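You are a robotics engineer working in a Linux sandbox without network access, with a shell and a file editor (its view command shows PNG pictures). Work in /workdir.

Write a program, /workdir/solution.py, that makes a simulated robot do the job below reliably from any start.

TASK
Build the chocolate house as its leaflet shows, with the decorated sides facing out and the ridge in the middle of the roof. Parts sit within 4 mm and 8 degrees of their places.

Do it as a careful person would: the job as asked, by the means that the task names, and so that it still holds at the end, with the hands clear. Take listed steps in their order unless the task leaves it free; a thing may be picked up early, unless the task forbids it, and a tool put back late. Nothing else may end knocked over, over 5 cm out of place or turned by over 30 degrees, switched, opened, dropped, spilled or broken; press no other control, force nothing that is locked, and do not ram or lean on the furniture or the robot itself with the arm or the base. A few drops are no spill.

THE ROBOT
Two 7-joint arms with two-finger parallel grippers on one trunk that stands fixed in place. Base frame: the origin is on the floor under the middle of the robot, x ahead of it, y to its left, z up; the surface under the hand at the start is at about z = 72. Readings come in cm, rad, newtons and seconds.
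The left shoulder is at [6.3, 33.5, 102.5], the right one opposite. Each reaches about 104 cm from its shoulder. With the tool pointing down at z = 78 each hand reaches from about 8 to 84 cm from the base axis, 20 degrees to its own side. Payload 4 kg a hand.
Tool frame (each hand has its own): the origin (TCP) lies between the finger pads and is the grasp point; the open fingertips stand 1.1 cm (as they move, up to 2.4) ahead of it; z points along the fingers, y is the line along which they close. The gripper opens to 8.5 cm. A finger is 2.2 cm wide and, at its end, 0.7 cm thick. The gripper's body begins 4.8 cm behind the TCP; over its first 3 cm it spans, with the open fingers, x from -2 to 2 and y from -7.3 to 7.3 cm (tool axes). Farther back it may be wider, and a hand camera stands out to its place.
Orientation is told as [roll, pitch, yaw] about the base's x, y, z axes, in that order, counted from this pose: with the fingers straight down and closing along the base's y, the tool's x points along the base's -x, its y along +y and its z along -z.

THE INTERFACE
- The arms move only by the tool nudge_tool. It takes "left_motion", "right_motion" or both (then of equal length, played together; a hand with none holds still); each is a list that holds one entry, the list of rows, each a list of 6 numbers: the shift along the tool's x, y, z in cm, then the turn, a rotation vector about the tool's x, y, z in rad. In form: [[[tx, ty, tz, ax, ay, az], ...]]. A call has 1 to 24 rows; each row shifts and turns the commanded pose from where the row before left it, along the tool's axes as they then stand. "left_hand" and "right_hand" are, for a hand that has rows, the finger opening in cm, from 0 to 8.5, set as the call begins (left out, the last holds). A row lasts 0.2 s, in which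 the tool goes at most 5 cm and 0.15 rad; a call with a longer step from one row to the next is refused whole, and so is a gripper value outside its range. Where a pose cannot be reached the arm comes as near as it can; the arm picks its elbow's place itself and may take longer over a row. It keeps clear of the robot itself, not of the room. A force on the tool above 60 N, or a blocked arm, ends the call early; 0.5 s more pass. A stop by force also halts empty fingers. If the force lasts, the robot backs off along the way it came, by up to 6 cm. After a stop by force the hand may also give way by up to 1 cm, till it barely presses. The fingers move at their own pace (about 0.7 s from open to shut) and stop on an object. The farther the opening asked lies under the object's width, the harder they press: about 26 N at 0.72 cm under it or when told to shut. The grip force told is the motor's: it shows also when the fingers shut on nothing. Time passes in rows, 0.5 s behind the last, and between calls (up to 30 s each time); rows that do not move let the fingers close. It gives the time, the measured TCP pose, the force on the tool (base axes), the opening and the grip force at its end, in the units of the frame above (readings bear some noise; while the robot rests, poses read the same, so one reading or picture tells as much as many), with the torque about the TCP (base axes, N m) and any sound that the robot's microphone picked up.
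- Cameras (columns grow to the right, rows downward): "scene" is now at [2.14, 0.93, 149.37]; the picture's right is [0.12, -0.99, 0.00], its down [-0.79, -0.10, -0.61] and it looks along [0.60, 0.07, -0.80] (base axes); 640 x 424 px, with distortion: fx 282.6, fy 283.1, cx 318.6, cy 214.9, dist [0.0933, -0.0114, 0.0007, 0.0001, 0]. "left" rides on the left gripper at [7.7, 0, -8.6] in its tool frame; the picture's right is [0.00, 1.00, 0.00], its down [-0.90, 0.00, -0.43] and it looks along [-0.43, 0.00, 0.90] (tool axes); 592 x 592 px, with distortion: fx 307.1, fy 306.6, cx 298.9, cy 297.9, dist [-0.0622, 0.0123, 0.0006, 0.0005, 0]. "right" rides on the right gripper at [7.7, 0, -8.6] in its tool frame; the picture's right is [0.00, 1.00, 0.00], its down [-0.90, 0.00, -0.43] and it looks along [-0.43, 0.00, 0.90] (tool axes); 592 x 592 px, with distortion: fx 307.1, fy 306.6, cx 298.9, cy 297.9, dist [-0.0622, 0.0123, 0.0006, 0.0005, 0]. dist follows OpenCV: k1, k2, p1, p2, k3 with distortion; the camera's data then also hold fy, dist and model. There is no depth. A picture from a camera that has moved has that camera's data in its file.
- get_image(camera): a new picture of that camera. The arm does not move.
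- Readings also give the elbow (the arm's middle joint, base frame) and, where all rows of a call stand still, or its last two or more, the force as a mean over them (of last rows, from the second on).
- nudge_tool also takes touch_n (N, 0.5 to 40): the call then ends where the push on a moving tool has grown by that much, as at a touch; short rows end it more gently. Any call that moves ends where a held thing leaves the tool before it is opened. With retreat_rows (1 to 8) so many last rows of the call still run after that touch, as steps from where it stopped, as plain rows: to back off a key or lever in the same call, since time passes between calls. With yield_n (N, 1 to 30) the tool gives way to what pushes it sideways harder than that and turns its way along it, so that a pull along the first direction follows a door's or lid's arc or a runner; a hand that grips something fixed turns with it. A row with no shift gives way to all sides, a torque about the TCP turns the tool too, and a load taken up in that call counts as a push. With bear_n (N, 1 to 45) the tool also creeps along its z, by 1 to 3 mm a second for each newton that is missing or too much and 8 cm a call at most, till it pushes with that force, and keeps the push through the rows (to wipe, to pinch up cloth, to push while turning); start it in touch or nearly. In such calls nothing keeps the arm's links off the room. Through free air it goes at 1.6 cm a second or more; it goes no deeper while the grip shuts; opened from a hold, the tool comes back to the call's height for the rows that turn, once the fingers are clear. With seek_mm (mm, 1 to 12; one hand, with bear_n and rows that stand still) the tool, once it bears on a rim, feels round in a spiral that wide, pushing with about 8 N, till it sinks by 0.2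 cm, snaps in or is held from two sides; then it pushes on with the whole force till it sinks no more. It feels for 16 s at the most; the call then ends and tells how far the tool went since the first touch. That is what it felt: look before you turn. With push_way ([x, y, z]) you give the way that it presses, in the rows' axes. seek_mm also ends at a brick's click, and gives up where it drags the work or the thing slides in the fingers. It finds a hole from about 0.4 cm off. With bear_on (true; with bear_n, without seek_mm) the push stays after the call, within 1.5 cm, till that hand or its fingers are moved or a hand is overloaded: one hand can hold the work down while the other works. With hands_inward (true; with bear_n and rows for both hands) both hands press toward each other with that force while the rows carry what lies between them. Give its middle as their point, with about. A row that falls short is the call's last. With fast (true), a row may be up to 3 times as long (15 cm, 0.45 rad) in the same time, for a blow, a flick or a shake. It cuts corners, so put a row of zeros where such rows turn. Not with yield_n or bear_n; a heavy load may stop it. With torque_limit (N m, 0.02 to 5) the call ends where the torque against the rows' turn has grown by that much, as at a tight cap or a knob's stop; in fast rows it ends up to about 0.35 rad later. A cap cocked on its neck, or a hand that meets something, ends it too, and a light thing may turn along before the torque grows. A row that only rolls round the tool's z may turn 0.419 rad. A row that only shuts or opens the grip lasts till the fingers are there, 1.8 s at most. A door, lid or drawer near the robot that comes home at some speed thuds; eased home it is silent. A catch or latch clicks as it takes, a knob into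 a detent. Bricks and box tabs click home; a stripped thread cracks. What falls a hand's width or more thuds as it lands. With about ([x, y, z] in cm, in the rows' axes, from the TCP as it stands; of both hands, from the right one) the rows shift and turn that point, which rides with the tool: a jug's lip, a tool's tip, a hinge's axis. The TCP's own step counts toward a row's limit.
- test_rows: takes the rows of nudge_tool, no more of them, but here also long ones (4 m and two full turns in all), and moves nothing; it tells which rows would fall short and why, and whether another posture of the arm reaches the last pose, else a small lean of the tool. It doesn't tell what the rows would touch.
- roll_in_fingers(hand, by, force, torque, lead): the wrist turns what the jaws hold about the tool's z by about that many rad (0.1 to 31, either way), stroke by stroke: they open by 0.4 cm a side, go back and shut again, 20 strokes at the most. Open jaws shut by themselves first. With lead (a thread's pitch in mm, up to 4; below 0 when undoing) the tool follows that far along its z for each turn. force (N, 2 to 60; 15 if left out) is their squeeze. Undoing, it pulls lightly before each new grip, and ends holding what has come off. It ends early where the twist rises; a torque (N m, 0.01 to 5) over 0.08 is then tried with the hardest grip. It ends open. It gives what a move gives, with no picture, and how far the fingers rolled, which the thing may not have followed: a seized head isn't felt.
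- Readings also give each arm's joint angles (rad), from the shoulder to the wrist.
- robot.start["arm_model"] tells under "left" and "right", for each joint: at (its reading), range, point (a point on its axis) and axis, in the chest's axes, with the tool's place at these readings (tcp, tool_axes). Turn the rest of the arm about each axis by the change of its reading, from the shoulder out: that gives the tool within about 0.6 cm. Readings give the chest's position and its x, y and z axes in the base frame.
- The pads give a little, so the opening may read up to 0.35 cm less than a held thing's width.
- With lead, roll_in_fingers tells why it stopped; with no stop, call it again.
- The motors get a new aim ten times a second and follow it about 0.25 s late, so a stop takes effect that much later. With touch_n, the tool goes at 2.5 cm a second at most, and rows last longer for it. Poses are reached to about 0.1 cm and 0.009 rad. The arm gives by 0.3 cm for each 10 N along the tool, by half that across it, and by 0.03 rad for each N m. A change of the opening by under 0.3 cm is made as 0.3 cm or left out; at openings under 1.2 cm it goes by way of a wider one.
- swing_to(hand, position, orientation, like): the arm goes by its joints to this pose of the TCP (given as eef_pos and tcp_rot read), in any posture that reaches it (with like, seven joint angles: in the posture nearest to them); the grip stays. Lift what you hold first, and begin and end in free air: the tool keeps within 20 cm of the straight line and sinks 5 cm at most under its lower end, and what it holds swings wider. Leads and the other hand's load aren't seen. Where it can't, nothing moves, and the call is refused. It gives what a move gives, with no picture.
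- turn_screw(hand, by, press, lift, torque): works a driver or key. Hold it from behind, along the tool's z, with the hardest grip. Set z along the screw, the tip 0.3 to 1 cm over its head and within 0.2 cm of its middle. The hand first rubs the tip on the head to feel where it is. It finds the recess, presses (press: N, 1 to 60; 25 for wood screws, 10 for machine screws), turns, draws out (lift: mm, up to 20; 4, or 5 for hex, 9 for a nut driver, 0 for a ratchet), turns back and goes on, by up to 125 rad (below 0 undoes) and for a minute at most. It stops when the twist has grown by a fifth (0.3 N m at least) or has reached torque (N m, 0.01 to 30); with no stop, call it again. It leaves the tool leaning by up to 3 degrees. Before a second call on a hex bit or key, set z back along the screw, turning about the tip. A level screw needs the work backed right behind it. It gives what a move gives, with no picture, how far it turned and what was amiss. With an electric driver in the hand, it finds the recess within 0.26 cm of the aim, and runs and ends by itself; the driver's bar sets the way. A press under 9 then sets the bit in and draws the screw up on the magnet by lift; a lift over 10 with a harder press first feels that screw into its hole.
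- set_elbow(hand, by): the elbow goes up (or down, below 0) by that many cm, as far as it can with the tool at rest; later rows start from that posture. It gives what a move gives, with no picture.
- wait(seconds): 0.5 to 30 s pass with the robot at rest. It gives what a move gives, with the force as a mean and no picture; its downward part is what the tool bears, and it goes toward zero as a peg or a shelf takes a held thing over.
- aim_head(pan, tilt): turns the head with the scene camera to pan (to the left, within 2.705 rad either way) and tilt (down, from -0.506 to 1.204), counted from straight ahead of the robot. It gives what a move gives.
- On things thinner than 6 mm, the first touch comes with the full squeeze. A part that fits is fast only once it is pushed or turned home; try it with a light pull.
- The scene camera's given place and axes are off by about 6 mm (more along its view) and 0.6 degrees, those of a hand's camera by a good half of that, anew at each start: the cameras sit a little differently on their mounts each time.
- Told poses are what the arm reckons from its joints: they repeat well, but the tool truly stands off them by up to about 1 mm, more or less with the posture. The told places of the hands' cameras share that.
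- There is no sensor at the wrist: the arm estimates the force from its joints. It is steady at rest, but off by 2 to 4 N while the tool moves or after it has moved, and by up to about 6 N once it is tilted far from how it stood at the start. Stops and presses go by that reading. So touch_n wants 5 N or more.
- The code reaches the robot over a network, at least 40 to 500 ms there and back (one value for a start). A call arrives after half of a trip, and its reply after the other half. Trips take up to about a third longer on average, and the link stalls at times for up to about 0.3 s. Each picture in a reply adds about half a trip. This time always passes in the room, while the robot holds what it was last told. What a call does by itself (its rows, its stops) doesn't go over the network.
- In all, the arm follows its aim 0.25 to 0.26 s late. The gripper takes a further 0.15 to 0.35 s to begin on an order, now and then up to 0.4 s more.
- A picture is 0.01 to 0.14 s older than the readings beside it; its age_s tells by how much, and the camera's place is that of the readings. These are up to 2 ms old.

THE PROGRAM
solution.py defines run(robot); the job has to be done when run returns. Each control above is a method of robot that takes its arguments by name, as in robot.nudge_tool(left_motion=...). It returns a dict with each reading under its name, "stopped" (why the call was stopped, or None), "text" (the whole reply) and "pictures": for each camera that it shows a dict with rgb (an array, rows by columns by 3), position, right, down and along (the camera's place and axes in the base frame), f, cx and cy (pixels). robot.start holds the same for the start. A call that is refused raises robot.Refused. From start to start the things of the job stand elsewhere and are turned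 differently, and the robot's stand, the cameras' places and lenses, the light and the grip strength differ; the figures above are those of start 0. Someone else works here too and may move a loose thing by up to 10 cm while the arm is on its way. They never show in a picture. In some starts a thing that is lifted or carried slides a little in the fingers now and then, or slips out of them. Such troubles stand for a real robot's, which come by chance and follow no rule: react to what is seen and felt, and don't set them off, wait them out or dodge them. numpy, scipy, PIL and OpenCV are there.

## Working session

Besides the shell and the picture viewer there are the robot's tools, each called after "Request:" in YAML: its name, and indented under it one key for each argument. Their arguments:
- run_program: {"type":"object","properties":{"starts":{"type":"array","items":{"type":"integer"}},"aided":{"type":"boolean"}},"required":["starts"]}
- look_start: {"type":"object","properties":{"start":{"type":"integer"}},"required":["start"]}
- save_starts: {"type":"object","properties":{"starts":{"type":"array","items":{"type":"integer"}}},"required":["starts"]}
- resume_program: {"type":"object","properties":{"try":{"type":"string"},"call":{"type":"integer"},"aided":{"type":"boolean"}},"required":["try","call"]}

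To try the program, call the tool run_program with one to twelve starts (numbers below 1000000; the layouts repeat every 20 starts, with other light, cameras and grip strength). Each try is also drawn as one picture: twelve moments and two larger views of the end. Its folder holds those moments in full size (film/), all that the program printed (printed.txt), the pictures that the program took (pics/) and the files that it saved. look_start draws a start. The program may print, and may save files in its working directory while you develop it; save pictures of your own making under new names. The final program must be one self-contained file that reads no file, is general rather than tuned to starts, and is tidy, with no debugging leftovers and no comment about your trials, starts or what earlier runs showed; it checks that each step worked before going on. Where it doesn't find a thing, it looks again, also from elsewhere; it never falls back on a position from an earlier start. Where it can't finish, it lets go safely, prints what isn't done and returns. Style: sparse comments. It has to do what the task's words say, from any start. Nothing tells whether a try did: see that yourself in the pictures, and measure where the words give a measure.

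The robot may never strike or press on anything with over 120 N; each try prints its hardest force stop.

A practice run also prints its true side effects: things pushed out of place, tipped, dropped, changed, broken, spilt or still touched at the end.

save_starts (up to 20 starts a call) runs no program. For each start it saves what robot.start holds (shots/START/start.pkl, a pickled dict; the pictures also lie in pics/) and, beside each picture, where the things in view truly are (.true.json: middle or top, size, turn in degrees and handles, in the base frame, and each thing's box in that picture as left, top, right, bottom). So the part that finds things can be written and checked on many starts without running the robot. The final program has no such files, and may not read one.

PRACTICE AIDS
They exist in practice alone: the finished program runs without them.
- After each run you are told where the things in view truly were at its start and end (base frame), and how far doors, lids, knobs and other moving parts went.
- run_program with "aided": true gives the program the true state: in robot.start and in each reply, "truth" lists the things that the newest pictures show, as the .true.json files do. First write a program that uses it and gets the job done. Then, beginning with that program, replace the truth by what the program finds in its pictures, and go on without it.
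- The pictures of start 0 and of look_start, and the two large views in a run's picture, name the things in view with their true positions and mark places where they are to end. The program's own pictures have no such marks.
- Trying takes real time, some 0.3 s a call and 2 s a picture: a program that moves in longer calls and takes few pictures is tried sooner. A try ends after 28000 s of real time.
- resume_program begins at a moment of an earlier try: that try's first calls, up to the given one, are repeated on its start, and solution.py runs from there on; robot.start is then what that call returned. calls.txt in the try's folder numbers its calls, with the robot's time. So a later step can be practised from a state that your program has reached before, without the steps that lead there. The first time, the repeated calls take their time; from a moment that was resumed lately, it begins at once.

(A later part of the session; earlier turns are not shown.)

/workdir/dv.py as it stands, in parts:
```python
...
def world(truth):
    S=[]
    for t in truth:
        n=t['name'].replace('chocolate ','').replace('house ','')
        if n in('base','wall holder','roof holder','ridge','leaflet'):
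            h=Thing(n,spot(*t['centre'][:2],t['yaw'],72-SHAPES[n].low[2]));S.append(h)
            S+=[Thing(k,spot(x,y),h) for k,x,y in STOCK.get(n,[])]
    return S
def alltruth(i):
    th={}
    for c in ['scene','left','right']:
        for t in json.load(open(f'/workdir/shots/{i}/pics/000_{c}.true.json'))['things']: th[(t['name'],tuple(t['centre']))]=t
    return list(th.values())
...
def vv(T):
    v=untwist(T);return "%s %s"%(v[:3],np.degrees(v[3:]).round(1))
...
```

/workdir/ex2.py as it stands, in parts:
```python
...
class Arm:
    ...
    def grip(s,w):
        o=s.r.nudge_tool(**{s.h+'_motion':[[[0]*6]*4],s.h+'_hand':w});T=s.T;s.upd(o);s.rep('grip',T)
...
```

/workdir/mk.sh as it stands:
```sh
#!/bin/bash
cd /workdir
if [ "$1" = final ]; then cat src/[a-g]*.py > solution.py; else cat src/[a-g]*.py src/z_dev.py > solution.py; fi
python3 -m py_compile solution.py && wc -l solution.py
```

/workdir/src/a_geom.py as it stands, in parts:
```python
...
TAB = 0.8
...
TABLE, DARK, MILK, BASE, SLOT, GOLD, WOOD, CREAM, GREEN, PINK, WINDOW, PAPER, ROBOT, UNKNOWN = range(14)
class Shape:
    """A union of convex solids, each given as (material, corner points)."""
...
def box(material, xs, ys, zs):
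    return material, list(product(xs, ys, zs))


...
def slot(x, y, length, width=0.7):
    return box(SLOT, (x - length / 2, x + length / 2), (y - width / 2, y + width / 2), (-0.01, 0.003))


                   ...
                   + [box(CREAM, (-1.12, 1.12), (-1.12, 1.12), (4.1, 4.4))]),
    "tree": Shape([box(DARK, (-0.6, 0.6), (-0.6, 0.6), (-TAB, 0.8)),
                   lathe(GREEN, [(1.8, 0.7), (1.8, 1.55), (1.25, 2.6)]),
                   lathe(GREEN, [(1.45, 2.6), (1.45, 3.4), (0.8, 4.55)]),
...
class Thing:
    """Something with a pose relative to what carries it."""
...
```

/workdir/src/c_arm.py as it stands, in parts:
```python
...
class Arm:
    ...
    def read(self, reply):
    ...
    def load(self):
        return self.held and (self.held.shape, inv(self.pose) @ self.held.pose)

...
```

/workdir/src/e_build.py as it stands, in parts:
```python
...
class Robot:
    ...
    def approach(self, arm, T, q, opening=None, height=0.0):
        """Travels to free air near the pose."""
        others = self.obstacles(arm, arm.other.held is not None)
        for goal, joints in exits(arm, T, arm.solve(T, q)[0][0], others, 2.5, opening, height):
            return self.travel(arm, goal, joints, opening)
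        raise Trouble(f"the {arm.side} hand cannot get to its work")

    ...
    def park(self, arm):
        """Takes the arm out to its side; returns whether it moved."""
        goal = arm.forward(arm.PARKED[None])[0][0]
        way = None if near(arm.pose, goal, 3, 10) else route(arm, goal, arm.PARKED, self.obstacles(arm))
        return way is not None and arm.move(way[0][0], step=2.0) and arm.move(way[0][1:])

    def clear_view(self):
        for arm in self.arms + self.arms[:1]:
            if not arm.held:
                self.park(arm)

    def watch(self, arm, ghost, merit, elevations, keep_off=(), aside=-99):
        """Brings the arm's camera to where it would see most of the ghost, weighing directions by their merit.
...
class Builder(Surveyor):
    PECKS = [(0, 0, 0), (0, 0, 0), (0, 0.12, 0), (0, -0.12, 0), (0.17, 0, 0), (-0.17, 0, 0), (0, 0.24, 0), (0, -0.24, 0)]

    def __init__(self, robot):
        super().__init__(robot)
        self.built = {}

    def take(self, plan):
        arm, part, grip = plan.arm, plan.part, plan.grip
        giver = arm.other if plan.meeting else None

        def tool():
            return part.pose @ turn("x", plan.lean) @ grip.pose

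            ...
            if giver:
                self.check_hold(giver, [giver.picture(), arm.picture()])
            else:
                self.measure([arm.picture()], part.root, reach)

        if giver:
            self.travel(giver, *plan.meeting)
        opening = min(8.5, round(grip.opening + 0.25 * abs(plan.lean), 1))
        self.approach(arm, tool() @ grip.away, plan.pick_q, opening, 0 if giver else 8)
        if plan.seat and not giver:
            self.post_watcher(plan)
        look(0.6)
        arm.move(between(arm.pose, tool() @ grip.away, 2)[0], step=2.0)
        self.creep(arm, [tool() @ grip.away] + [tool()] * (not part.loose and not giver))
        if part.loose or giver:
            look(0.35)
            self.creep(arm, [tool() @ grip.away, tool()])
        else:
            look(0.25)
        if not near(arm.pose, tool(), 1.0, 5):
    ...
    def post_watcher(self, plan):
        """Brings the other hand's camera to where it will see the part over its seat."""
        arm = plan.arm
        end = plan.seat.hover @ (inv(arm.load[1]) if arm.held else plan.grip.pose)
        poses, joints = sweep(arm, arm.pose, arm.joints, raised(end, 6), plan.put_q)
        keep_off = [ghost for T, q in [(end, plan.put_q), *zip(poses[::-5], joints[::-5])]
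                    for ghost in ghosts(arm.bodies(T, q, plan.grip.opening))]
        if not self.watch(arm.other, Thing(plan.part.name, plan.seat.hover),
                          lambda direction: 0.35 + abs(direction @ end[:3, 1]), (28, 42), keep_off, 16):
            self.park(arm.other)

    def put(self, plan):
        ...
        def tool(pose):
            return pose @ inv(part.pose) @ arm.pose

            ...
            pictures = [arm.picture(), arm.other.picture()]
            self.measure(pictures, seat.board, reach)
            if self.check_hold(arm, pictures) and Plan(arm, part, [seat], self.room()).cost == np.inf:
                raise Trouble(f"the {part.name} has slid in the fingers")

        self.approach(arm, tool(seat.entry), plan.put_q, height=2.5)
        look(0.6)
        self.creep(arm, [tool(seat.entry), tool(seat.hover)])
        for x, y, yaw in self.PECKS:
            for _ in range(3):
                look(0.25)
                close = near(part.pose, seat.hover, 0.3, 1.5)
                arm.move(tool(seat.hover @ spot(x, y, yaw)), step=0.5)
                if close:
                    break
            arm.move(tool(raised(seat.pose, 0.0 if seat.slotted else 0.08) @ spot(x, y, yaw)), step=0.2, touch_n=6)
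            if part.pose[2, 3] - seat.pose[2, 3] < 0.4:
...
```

View /workdir/v/a.png

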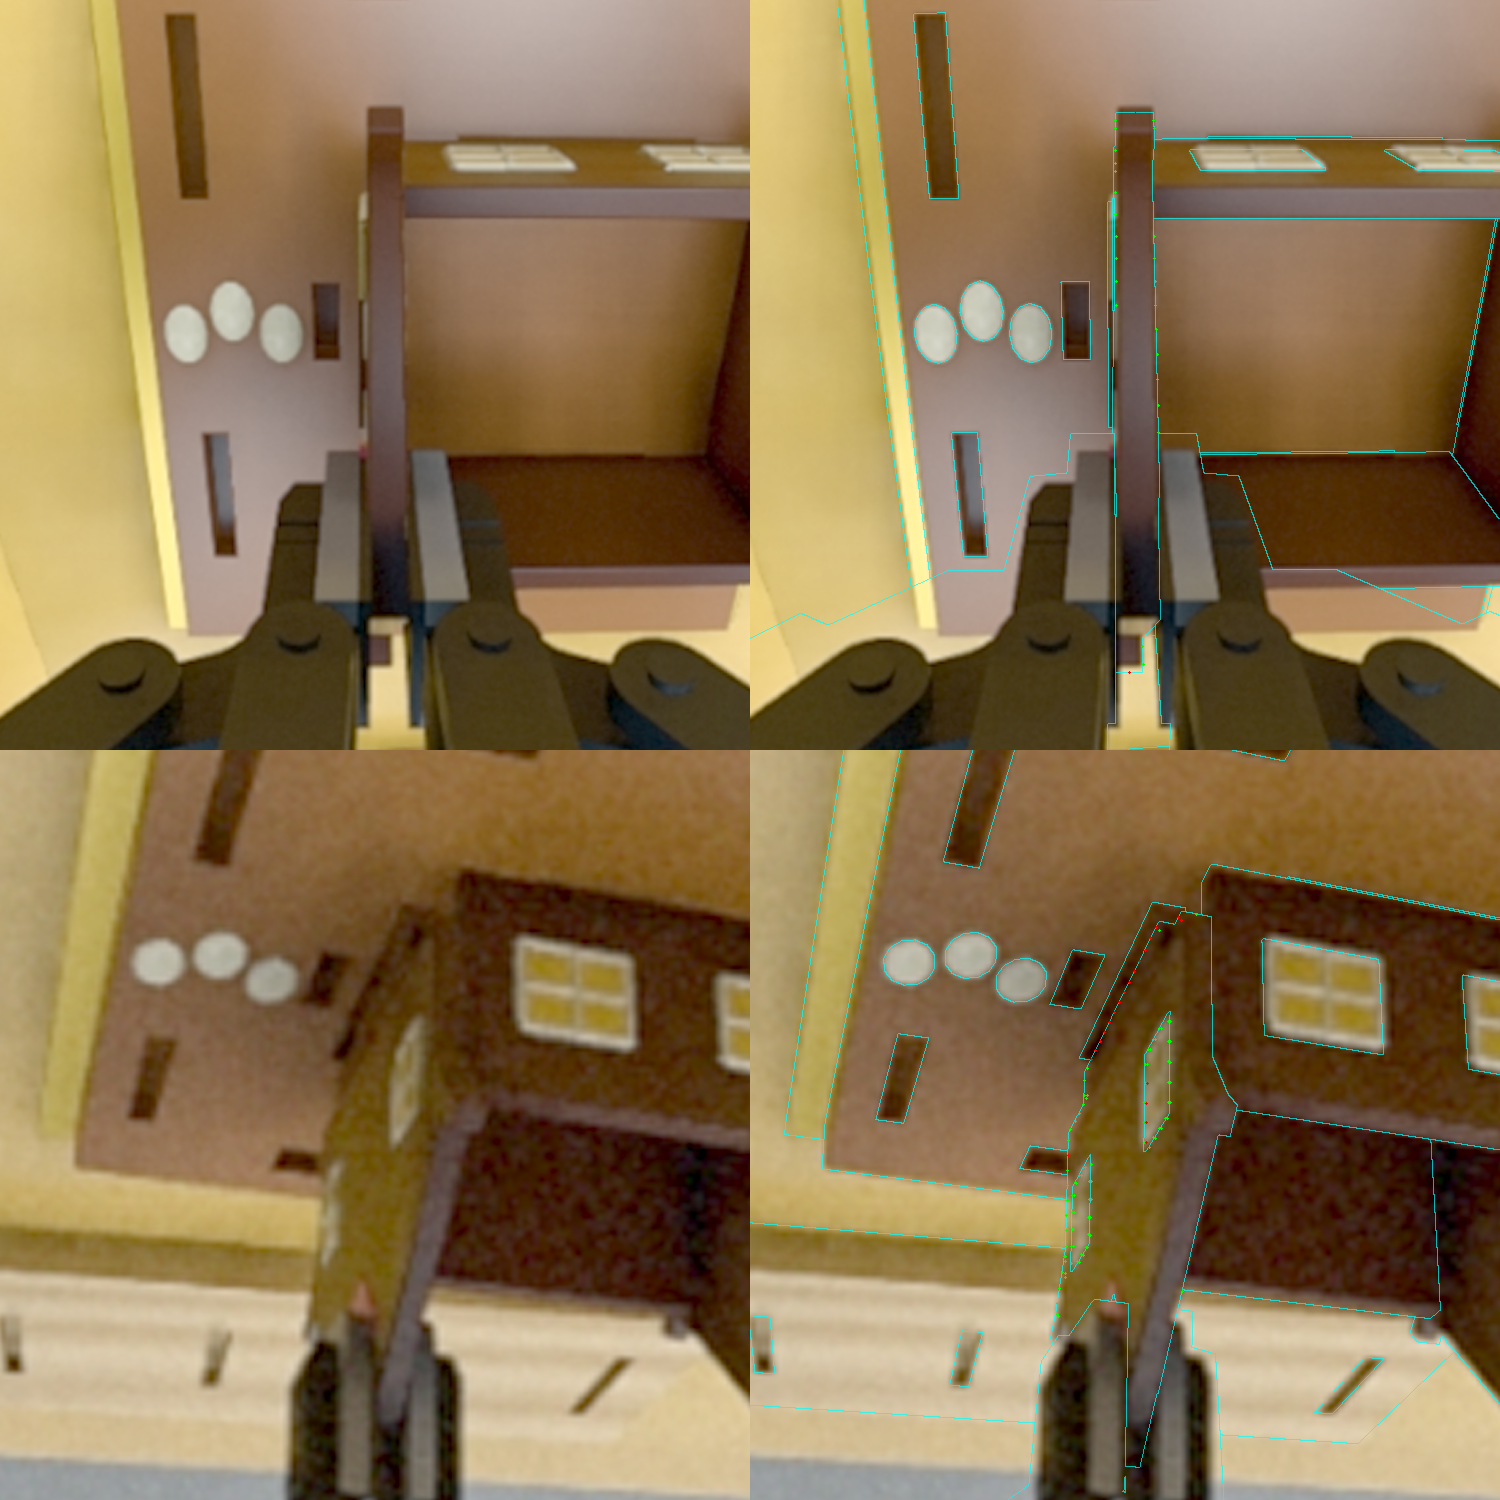

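```bash
cd /workdir && sed -n '/TAKE#0 ridge/,$p' /tmp/fake/19/log.txt | grep -v "fit#" | cut -c1-220 | head -40; python3 -c "
from dv import *
for t in world(alltruth(19)):
    if t.parent is None: print(t.name,vv(t.pose))
r=pickle.load(open('shots/0/start.pkl','rb'));print(r['arm_model']['left']['range'])"; grep -B6 -A3 "swing" /tmp/fake/12/log.txt | cut -c1-200 | tail -32
```

```text
[203 0s] TAKE#0 ridge right cost 1.0 lean 0  at [ 32.2 -12.   72. ] grip [0.31 0.   5.14] [-0.26  0.   -0.97] [-0. -1. -0.] q [ 0.45  0.67 -0.08  2.04 -0.22  0.64 -0.56] -> [ 0.6   0.75 -0.04  1.34  0.22  1.25  0.69]
[203 0s]   travel#0 right [ 33.38 -12.27  88.52] q [ 0.45  0.44 -0.05  1.92 -0.18  0.99 -0.61]
[204 0s]     nudge r 13 [ 22.24 -20.75  93.52] d [-18.72   5.86   1.28] err [0. 0. 0.] 0.0 q [ 0.56  0.06  0.17  2.24 -0.19  1.06 -0.51] w 3.6 F [0.0, 0.0, 0.0] 
[205 0s]     nudge r 24 [ 31.15 -13.97  89.52] d [ 8.92  6.78 -4.  ] err [0. 0. 0.] 0.0 q [ 0.59  0.37  0.14  2.   -0.25  1.   -0.51] w 3.6 F [0.0, 0.0, 0.0] 
[206 0s]     nudge r 6 [ 33.38 -12.27  88.52] d [ 2.23  1.69 -1.  ] err [0. 0. 0.] 0.0 q [ 0.59  0.43  0.14  1.93 -0.27  1.01 -0.52] w 3.6 F [0.0, 0.0, 0.0] 
[206 0s]   watch 1.4s False [42.42 -8.19 96.75]
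[208 0s]     nudge r 3 [ 33.38 -12.27  84.52] d [ 0. -0. -4.] err [ 0.  0. -0.] 0.0 q [ 0.58  0.51  0.13  1.97 -0.29  0.89 -0.48] w 3.6 F [0.0, 0.0, 0.0] 
[209 0s]     nudge r 9 [ 33.38 -12.27  80.52] d [ 0. -0. -4.] err [0. 0. 0.] 0.0 q [ 0.57  0.6   0.11  2.   -0.33  0.78 -0.44] w 3.6 F [0.0, 0.0, 0.0] 
[211 0s]     nudge r 8 [ 32.5  -12.07  77.14] d [-0.88  0.2  -3.38] err [0. 0. 0.] 0.0 q [ 0.56  0.67  0.08  2.04 -0.36  0.67 -0.41] w 3.6 F [0.0, 0.0, 0.0] 
[212 0s]     nudge r 4 [ 32.5  -12.07  77.14] d [0. 0. 0.] err [0. 0. 0.] 0.0 q [ 0.56  0.67  0.08  2.04 -0.36  0.67 -0.41] w 2.2 F [0.0, 0.0, 0.0] 
[213 0s]     nudge r 3 [ 32.5  -12.07  78.64] d [0.  0.  1.5] err [0. 0. 0.] 0.0 q [ 0.57  0.63  0.09  2.04 -0.35  0.71 -0.43] w 2.2 F [0.0, 0.0, 0.0] 
[213 0s] PUT#0 ridge base [0.  2.  8.9] q [ 0.6   0.75 -0.04  1.34  0.22  1.25  0.69]
[213 0s]   travel#0 right [50.22 -8.21 91.44] q [ 0.6   0.71 -0.05  1.29  0.22  1.34  0.71]
[213 0s] TROUBLE in travel there is no clear way for the right arm
[213 0s] CHOOSE#0 0.0s
[213 0s]   watch 1.8s False [42.42 -8.19 96.75]
[213 0s] PUT#0 ridge base [0.  2.  8.9] q [ 0.34  0.56 -0.04  1.73 -0.31  0.75 -1.88]
[213 0s]   travel#0 right [50.13 -8.82 91.44] q [ 0.34  0.5  -0.02  1.68 -0.29  0.85 -1.91]
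[213 0s] TROUBLE in travel there is no clear way for the right arm
[213 0s] REVIEW
[215 0s] CHOOSE#0 0.0s
[215 0s]   watch 1.8s False [42.42 -8.19 96.75]
[215 0s] PUT#0 ridge base [0.  2.  8.9] q [ 0.34  0.56 -0.04  1.73 -0.31  0.75 -1.88]
[215 0s]   travel#0 right [50.13 -8.82 91.44] q [ 0.34  0.5  -0.02  1.68 -0.29  0.85 -1.91]
[215 0s] TROUBLE in travel there is no clear way for the right arm
[215 0s] CHOOSE#0 0.0s
[215 0s]   watch 1.8s False [42.42 -8.19 96.75]
[215 0s] PUT#0 ridge base [0.  2.  8.9] q [ 0.34  0.56 -0.04  1.73 -0.31  0.75 -1.88]
[215 0s]   travel#0 right [50.13 -8.82 91.44] q [ 0.34  0.5  -0.02  1.68 -0.29  0.85 -1.91]
[215 0s] TROUBLE in travel there is no clear way for the right arm
[215 0s] CHOOSE#0 0.0s
[215 0s]   watch 1.8s False [42.42 -8.19 96.75]
[215 0s] PUT#0 ridge base [0.  2.  8.9] q [ 0.34  0.56 -0.04  1.73 -0.31  0.75 -1.88]
[215 0s]   travel#0 right [50.13 -8.82 91.44] q [ 0.34  0.5  -0.02  1.68 -0.29  0.85 -1.91]
[215 0s] TROUBLE in travel there is no clear way for the right arm
[215 0s] REVIEW
[217 0s] CHOOSE#0 0.0s
[217 0s]   watch 1.7s False [42.42 -8.19 96.75]
[217 0s] PUT#0 ridge base [0.  2.  8.9] q [ 0.34  0.56 -0.04  1.73 -0.31  0.75 -1.88]
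[217 0s]   travel#0 right [50.13 -8.82 91.44] q [ 0.34  0.5  -0.02  1.68 -0.29  0.85 -1.91]
base [48.2 -8.2 73.7] [ -0.  -0. -99.]
ridge [ 32.2 -12.   72. ] [  0.   0. -13.]
wall holder [ 53.8 -32.3  73.6] [  0.   0. -79.]
roof holder [46.4 20.8 73.6] [ -0.  -0. -95.]
leaflet [78.6 13.4 72. ] [  0.   0. -81.]
[[-3.05433, 3.05433], [-2.19911, 2.19911], [-3.05433, 3.05433], [0.03491, 2.53073], [-3.05433, 3.05433], [-2.04204, 2.04204], [-3.05433, 3.05433]]
[176 0s] DONE roof slab 
[176 0s] CHOOSE#0 0.2s
[176 0s] TAKE#0 roof slab left cost 1.0 lean 0  at [58.37 29.05 73.6 ] grip [0.   0.   5.61] [ 0.  0. -1.] [0. 1. 0.] q [ 0.1   0.79  0.04  1.55 -0.04  0.8  -1.74] -> [ 0.59  1.02  0.02  0.89  0.28  1
[176 0s]   travel#0 left [58.37 29.05 91.21] q [ 0.1   0.62  0.04  1.43 -0.03  1.09 -1.74]
[177 0s]     nudge l 2 [62.34  4.18 89.7 ] d [-0.  -0.   2.5] err [0. 0. 0.] 0.0 q [ 0.17  0.9  -0.03  1.11 -0.63  1.22  0.28] w 2.0 F [0.0, 0.0, 0.0] 
[178 0s]     nudge l 16 [58.37 29.05 91.21] d [-3.97 24.87  1.51] err [-0.  0.  0.] 0.0 q [ 0.47  0.69  0.71  1.44 -0.47  1.18 -1.39] w 2.0 F [0.0, 0.0, 0.0] 
[179 0s]     swing l  [58.37 29.05 91.21]  q [ 0.1   0.62  0.04  1.43 -0.03  1.09 -1.74] w 2.0 F [0.0, 0.0, 0.0] 
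[179 0s]   watch 0.4s True [ 51.07 -25.76  92.25]
[181 0s]     nudge l 3 [58.37 29.05 87.21] d [ 0.  0. -4.] err [0. 0. 0.] 0.0 q [ 0.1   0.67  0.04  1.48 -0.03  0.99 -1.74] w 2.0 F [0.0, 0.0, 0.0] 
[182 0s]     nudge l 18 [58.37 29.05 79.21] d [ 0.  0. -8.] err [0. 0. 0.] 0.0 q [ 0.1   0.79  0.04  1.55 -0.04  0.8  -1.74] w 2.0 F [0.0, 0.0, 0.0] 
--
[221 0s] DONE ridge 
[221 0s] CHOOSE#0 3.1s
[221 0s] TAKE#0 tree left cost 1.0 lean 0  at [41.49 29.49 73.6 ] grip [0.   0.   3.36] [ 0.  0. -1.] [-1. -0. -0.] q [-0.05  0.65 -0.2   2.15  0.34  0.37  2.59] -> [ 0.33  0.93 -0.06  1.36  0.07  0.8
[221 0s]   travel#0 left [41.49 29.49 88.46] q [-0.21  0.37 -0.39  2.03  0.2   0.77  2.72]
[222 0s]     nudge l 2 [62.15  3.35 93.86] d [ 0.  -0.   2.5] err [0. 0. 0.] 0.0 q [ 0.36  0.91 -0.36  0.83  0.28  1.45 -0.39] w 3.6 F [0.0, 0.0, 0.0] 
[223 0s]     nudge l 24 [41.49 29.49 88.46] d [-20.66  26.14  -5.4 ] err [0. 0. 0.] 0.0 q [-0.7   0.65 -1.18  2.02  0.73  0.99  2.17] w 5.0 F [0.0, 0.0, 0.0] 
[224 0s]     swing l  [41.49 29.49 88.46]  q [-0.21  0.37 -0.39  2.03  0.2   0.77  2.72] w 5.0 F [0.0, 0.0, 0.0] 
[224 0s]   travel#0 right [49.81 -4.32 92.79] q [ 0.26  0.44  0.    2.19 -1.81  0.58 -0.7 ]
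[225 0s]     nudge r 6 [49.81 -4.32 92.79] d [-3.22 10.02  0.56] err [0. 0. 0.] 0.0 q [ 0.09  0.45 -0.22  2.18 -1.83  0.48 -0.65] w 8.5 F [0.0, 0.0, 0.0] 
[225 0s]   watch 0.7s True [ 44.06 -14.39  92.81]
--
[244 0s] CHOOSE#0 0.6s
[244 0s] TAKE#0 tree left cost 1.1 lean 0  at [46.1 22.3 73.6] grip [0.   0.   3.36] [ 0.  0. -1.] [0. 1. 0.] q [ 0.29  0.7   0.05  1.97 -0.07  0.48 -1.89] -> [ 0.63  1.02 -0.    1.15  0.    0.97 -1.9
[244 0s]   travel#0 left [46.1  22.3  88.46] q [ 0.31  0.44  0.07  1.86 -0.04  0.84 -1.91]
[245 0s]     nudge l 3 [59.51 12.37 85.56] d [-0.  0.  5.] err [0. 0. 0.] 0.0 q [ 0.39  0.79  0.04  1.29 -0.03  1.06  1.45] w 5.0 F [0.0, 0.0, 0.0] 
[246 0s]     nudge l 24 [47.32 21.61 88.36] d [-12.19   9.24   2.8 ] err [0. 0. 0.] 0.0 q [ 0.88  0.6   0.92  1.84 -0.57  0.99 -1.14] w 5.0 F [0.0, 0.0, 0.0] 
[247 0s]     nudge l 2 [46.1  22.3  88.46] d [-1.22  0.69  0.1 ] err [0. 0. 0.] 0.0 q [ 0.93  0.61  1.01  1.88 -0.61  1.   -1.35] w 5.0 F [0.0, 0.0, 0.0] 
[248 0s]     swing l  [46.1  22.3  88.46]  q [ 0.31  0.44  0.07  1.86 -0.04  0.84 -1.91] w 5.0 F [0.0, 0.0, 0.0] 
[248 0s]   travel#0 right [ 59.12 -22.63  92.79] q [-0.26  0.86 -0.08  1.27 -0.72  1.44 -0.94]
[249 0s]     nudge r 11 [ 59.12 -22.63  92.79] d [  9.31 -18.31  -0.  ] err [0. 0. 0.] 0.0 q [-0.23  0.86 -0.03  1.27 -0.75  1.45 -0.92] w 8.5 F [0.0, 0.0, 0.0] 
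[249 0s]   watch 0.9s True [ 61.19 -34.04  92.81]
```

```bash
cd /workdir && sed -n '1,/TAKE#0 ridge/p' /tmp/fake/19/log.txt | grep -v "fit#" | cut -c1-220 | tail -22; grep -E "TAKE|watch|nudge l" /tmp/fake/19/log.txt | cut -c1-200 | grep -B8 "TAKE#0 ridge"
```

```text
[182 0s]   travel#0 left [57.36 19.84 91.21] q [ 0.21  0.64 -0.07  1.4   0.05  1.1   1.37]
[183 0s]     nudge l 2 [50.31 -7.67 89.7 ] d [-0.   0.   2.5] err [ 0. -0.  0.] 0.0 q [ 0.41  0.72 -0.07  1.51 -0.73  0.86  0.17] w 2.0 F [0.0, 0.0, 0.0] 
[184 0s]     nudge l 13 [57.36 19.84 91.21] d [ 7.05 27.51  1.51] err [0. 0. 0.] 0.0 q [ 0.21  0.64 -0.07  1.4   0.05  1.1   1.37] w 2.0 F [0.0, 0.0, 0.0] 
[184 0s]   watch 0.3s True [ 39.02 -38.03  92.25]
[186 0s]     nudge l 3 [57.36 19.84 87.21] d [ 0.  0. -4.] err [0. 0. 0.] 0.0 q [ 0.21  0.69 -0.07  1.45  0.05  1.    1.37] w 2.0 F [0.0, 0.0, 0.0] 
[187 0s]     nudge l 18 [57.36 19.84 79.21] d [ 0.  0. -8.] err [0. 0. 0.] 0.0 q [ 0.21  0.8  -0.06  1.53  0.06  0.81  1.36] w 2.0 F [0.0, 0.0, 0.0] 
[189 0s]     nudge l 4 [57.36 19.84 79.21] d [0. 0. 0.] err [0. 0. 0.] 0.0 q [ 0.21  0.8  -0.06  1.53  0.06  0.81  1.36] w 0.6 F [0.0, 0.0, 0.0] 
[190 0s]     nudge l 3 [57.36 19.84 80.71] d [0.  0.  1.5] err [0. 0. 0.] 0.0 q [ 0.21  0.78 -0.07  1.52  0.06  0.85  1.36] w 0.6 F [0.0, 0.0, 0.0] 
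[190 0s] PUT#0 roof slab base [-4.8  2.   5.7] q [ 0.82  0.99 -0.05  0.95  0.28  1.41  2.38]
[190 0s]   travel#0 left [50.65 -5.49 90.93] q [ 0.82  0.94 -0.05  0.86  0.28  1.55  2.41]
[191 0s]     nudge l 2 [57.36 19.84 83.21] d [-0.   0.   2.5] err [0. 0. 0.] 0.0 q [ 0.21  0.74 -0.07  1.5   0.06  0.91  1.36] w 0.6 F [0.0, 0.0, 0.0] 
[192 0s]     nudge l 13 [50.65 -5.49 90.93] d [ -6.7  -25.33   7.72] err [-0. -0.  0.] 0.0 q [ 0.72  0.96 -0.33  0.85  0.49  1.59  2.31] w 0.6 F [0.0, 0.0, 0.0] 
[194 0s]  HOLD#0  [0. 0. 0.] [0. 0. 0.] 
[195 0s]     nudge l 12 [50.65 -5.49 85.63] d [-0.  -0.  -5.3] err [0. 0. 0.] 0.0 q [ 0.71  1.01 -0.32  0.93  0.5   1.48  2.27] w 0.6 F [0.0, 0.0, 0.0] 
[197 0s]  HOLD#0  [0. 0. 0.] [0. 0. 0.] 
[198 0s]     nudge l 1 [50.65 -5.49 85.63] d [ 0. -0.  0.] err [0. 0. 0.] 0.0 q [ 0.71  1.01 -0.32  0.93  0.5   1.48  2.27] w 0.6 F [0.0, 0.0, 0.0] 
[199 0s]     nudge l 5 [50.65 -5.49 84.81] d [ 0.   -0.   -0.82] err [0. 0. 0.] 0.0 q [ 0.71  1.02 -0.32  0.94  0.5   1.46  2.26] w 0.6 F [0.0, 0.0, 0.0] 
[200 0s]     nudge l 4 [50.65 -5.49 84.81] d [0. 0. 0.] err [0. 0. 0.] 0.0 q [ 0.71  1.02 -0.32  0.94  0.5   1.46  2.26] w 2.0 F [0.0, 0.0, 0.0] 
[201 0s]     nudge l 7 [50.46 -6.71 88.62] d [-0.19 -1.22  3.8 ] err [0. 0. 0.] 0.0 q [ 0.74  1.   -0.32  0.84  0.49  1.57  2.29] w 2.0 F [0.0, 0.0, 0.0] 
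[203 0s] DONE roof slab 
[203 0s] CHOOSE#0 0.6s
[203 0s] TAKE#0 ridge right cost 1.0 lean 0  at [ 32.2 -12.   72. ] grip [0.31 0.   5.14] [-0.26  0.   -0.97] [-0. -1. -0.] q [ 0.45  0.67 -0.08  2.04 -0.22  0.64 -0.56] -> [ 0.6   0.75 -0.04  1.34  0.22  1.25  0.69]
[190 0s]     nudge l 3 [57.36 19.84 80.71] d [0.  0.  1.5] err [0. 0. 0.] 0.0 q [ 0.21  0.78 -0.07  1.52  0.06  0.85  1.36] w 0.6 F [0.0, 0.0, 0.0] 
[191 0s]     nudge l 2 [57.36 19.84 83.21] d [-0.   0.   2.5] err [0. 0. 0.] 0.0 q [ 0.21  0.74 -0.07  1.5   0.06  0.91  1.36] w 0.6 F [0.0, 0.0, 0.0] 
[192 0s]     nudge l 13 [50.65 -5.49 90.93] d [ -6.7  -25.33   7.72] err [-0. -0.  0.] 0.0 q [ 0.72  0.96 -0.33  0.85  0.49  1.59  2.31] w 0.6 F [0.0, 0.0, 0.0] 
[195 0s]     nudge l 12 [50.65 -5.49 85.63] d [-0.  -0.  -5.3] err [0. 0. 0.] 0.0 q [ 0.71  1.01 -0.32  0.93  0.5   1.48  2.27] w 0.6 F [0.0, 0.0, 0.0] 
[198 0s]     nudge l 1 [50.65 -5.49 85.63] d [ 0. -0.  0.] err [0. 0. 0.] 0.0 q [ 0.71  1.01 -0.32  0.93  0.5   1.48  2.27] w 0.6 F [0.0, 0.0, 0.0] 
[199 0s]     nudge l 5 [50.65 -5.49 84.81] d [ 0.   -0.   -0.82] err [0. 0. 0.] 0.0 q [ 0.71  1.02 -0.32  0.94  0.5   1.46  2.26] w 0.6 F [0.0, 0.0, 0.0] 
[200 0s]     nudge l 4 [50.65 -5.49 84.81] d [0. 0. 0.] err [0. 0. 0.] 0.0 q [ 0.71  1.02 -0.32  0.94  0.5   1.46  2.26] w 2.0 F [0.0, 0.0, 0.0] 
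[201 0s]     nudge l 7 [50.46 -6.71 88.62] d [-0.19 -1.22  3.8 ] err [0. 0. 0.] 0.0 q [ 0.74  1.   -0.32  0.84  0.49  1.57  2.29] w 2.0 F [0.0, 0.0, 0.0] 
[203 0s] TAKE#0 ridge right cost 1.0 lean 0  at [ 32.2 -12.   72. ] grip [0.31 0.   5.14] [-0.26  0.   -0.97] [-0. -1. -0.] q [ 0.45  0.67 -0.08  2.04 -0.22  0.64 -0.56] -> [ 0.6   0.75 -0.04  1.34  0
```

```bash
cd /workdir && python3 - <<'E'
import re
s=open('src/a_geom.py').read()
s=s.replace('''    "tree": Shape([box(DARK, (-0.6, 0.6), (-0.6, 0.6), (-TAB, 0.8)),
''','''    "tree": Shape([(DARK, [(x * r, y * r, z) for x, y in product((-1, 1), repeat=2)
                           for r, z in ((0.45, -TAB), (0.6, -0.6), (0.6, 0.8))]),
''')
open('src/a_geom.py','w').write(s)
s=open('src/e_build.py').read()
s=s.replace('''    PECKS = [(0, 0, 0), (0, 0, 0), (0, 0.12, 0), (0, -0.12, 0), (0.17, 0, 0), (-0.17, 0, 0), (0, 0.24, 0), (0, -0.24, 0)]
''','''    # Offsets (along, across, degrees) at which a part is offered to its slot. A tree can spin unseen in the fingers.
    OFFERS = [(0, 0, 0), (0.16, 0, 0), (-0.16, 0, 0), (0, 0.13, 0), (0, -0.13, 0), (0, 0, 0), (0.3, 0, 0), (-0.3, 0, 0)]
    SPINS = [(0, 0, a) for a in (0, 5, -5, 10, -10, 15, -15)]
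''')
s=s.replace("for x, y, yaw in self.PECKS:","for x, y, yaw in self.SPINS * (part.name == \"tree\") + self.OFFERS:")
s=s.replace('''        self.approach(arm, tool() @ grip.away, plan.pick_q, opening, 0 if giver else 8)
        if plan.seat and not giver:
            self.post_watcher(plan)
''','''        for again in (False, True):
            self.approach(arm, tool() @ grip.away, plan.pick_q, opening, 0 if giver else 8)
            if giver or not plan.seat or self.post_watcher(plan) or again:
                break
            self.clear_view()
''')
s=s.replace('''        if not self.watch(arm.other, Thing(plan.part.name, plan.seat.hover),
                          lambda direction: 0.35 + abs(direction @ end[:3, 1]), (28, 42), keep_off, 16):
            self.park(arm.other)
''','''        posted = self.watch(arm.other, Thing(plan.part.name, plan.seat.hover),
                            lambda direction: 0.35 + abs(direction @ end[:3, 1]), (28, 42), keep_off, 16)
        if not posted:
            self.park(arm.other)
        return posted
''')
open('src/e_build.py','w').write(s)
E
./mk.sh; export OMP_NUM_THREADS=1 OPENBLAS_NUM_THREADS=1; python3 fake.py 19 | grep -v swing; grep -c "watch.*False" /tmp/fake/*/log.txt | grep -v :0
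```

```text
1673 solution.py
[217] trouble in travel: there is no clear way for the right arm
[217] trouble in travel: there is no clear way for the right arm
[219] trouble in travel: there is no clear way for the right arm
[219] trouble in travel: there is no clear way for the right arm
[219] trouble in travel: there is no clear way for the right arm
[221] trouble in travel: there is no clear way for the right arm
[221] trouble in travel: there is no clear way for the right arm
[221] trouble in travel: there is no clear way for the right arm
[223] trouble in travel: there is no clear way for the right arm
[223] trouble in travel: there is no clear way for the right arm
[223] trouble in travel: there is no clear way for the right arm
[225] trouble in travel: there is no clear way for the right arm
[225] trouble in build: there is no clear way for the right arm
Not finished: there is no clear way for the right arm. Not in place: ridge, tree, tree, fence, fence.
DEV built 7 calls 233 pics 74 sim 0s real 49s cpu 49s
/tmp/fake/15/log.txt:3
/tmp/fake/16/log.txt:3
/tmp/fake/19/log.txt:13
/tmp/fake/6/log.txt:1
```

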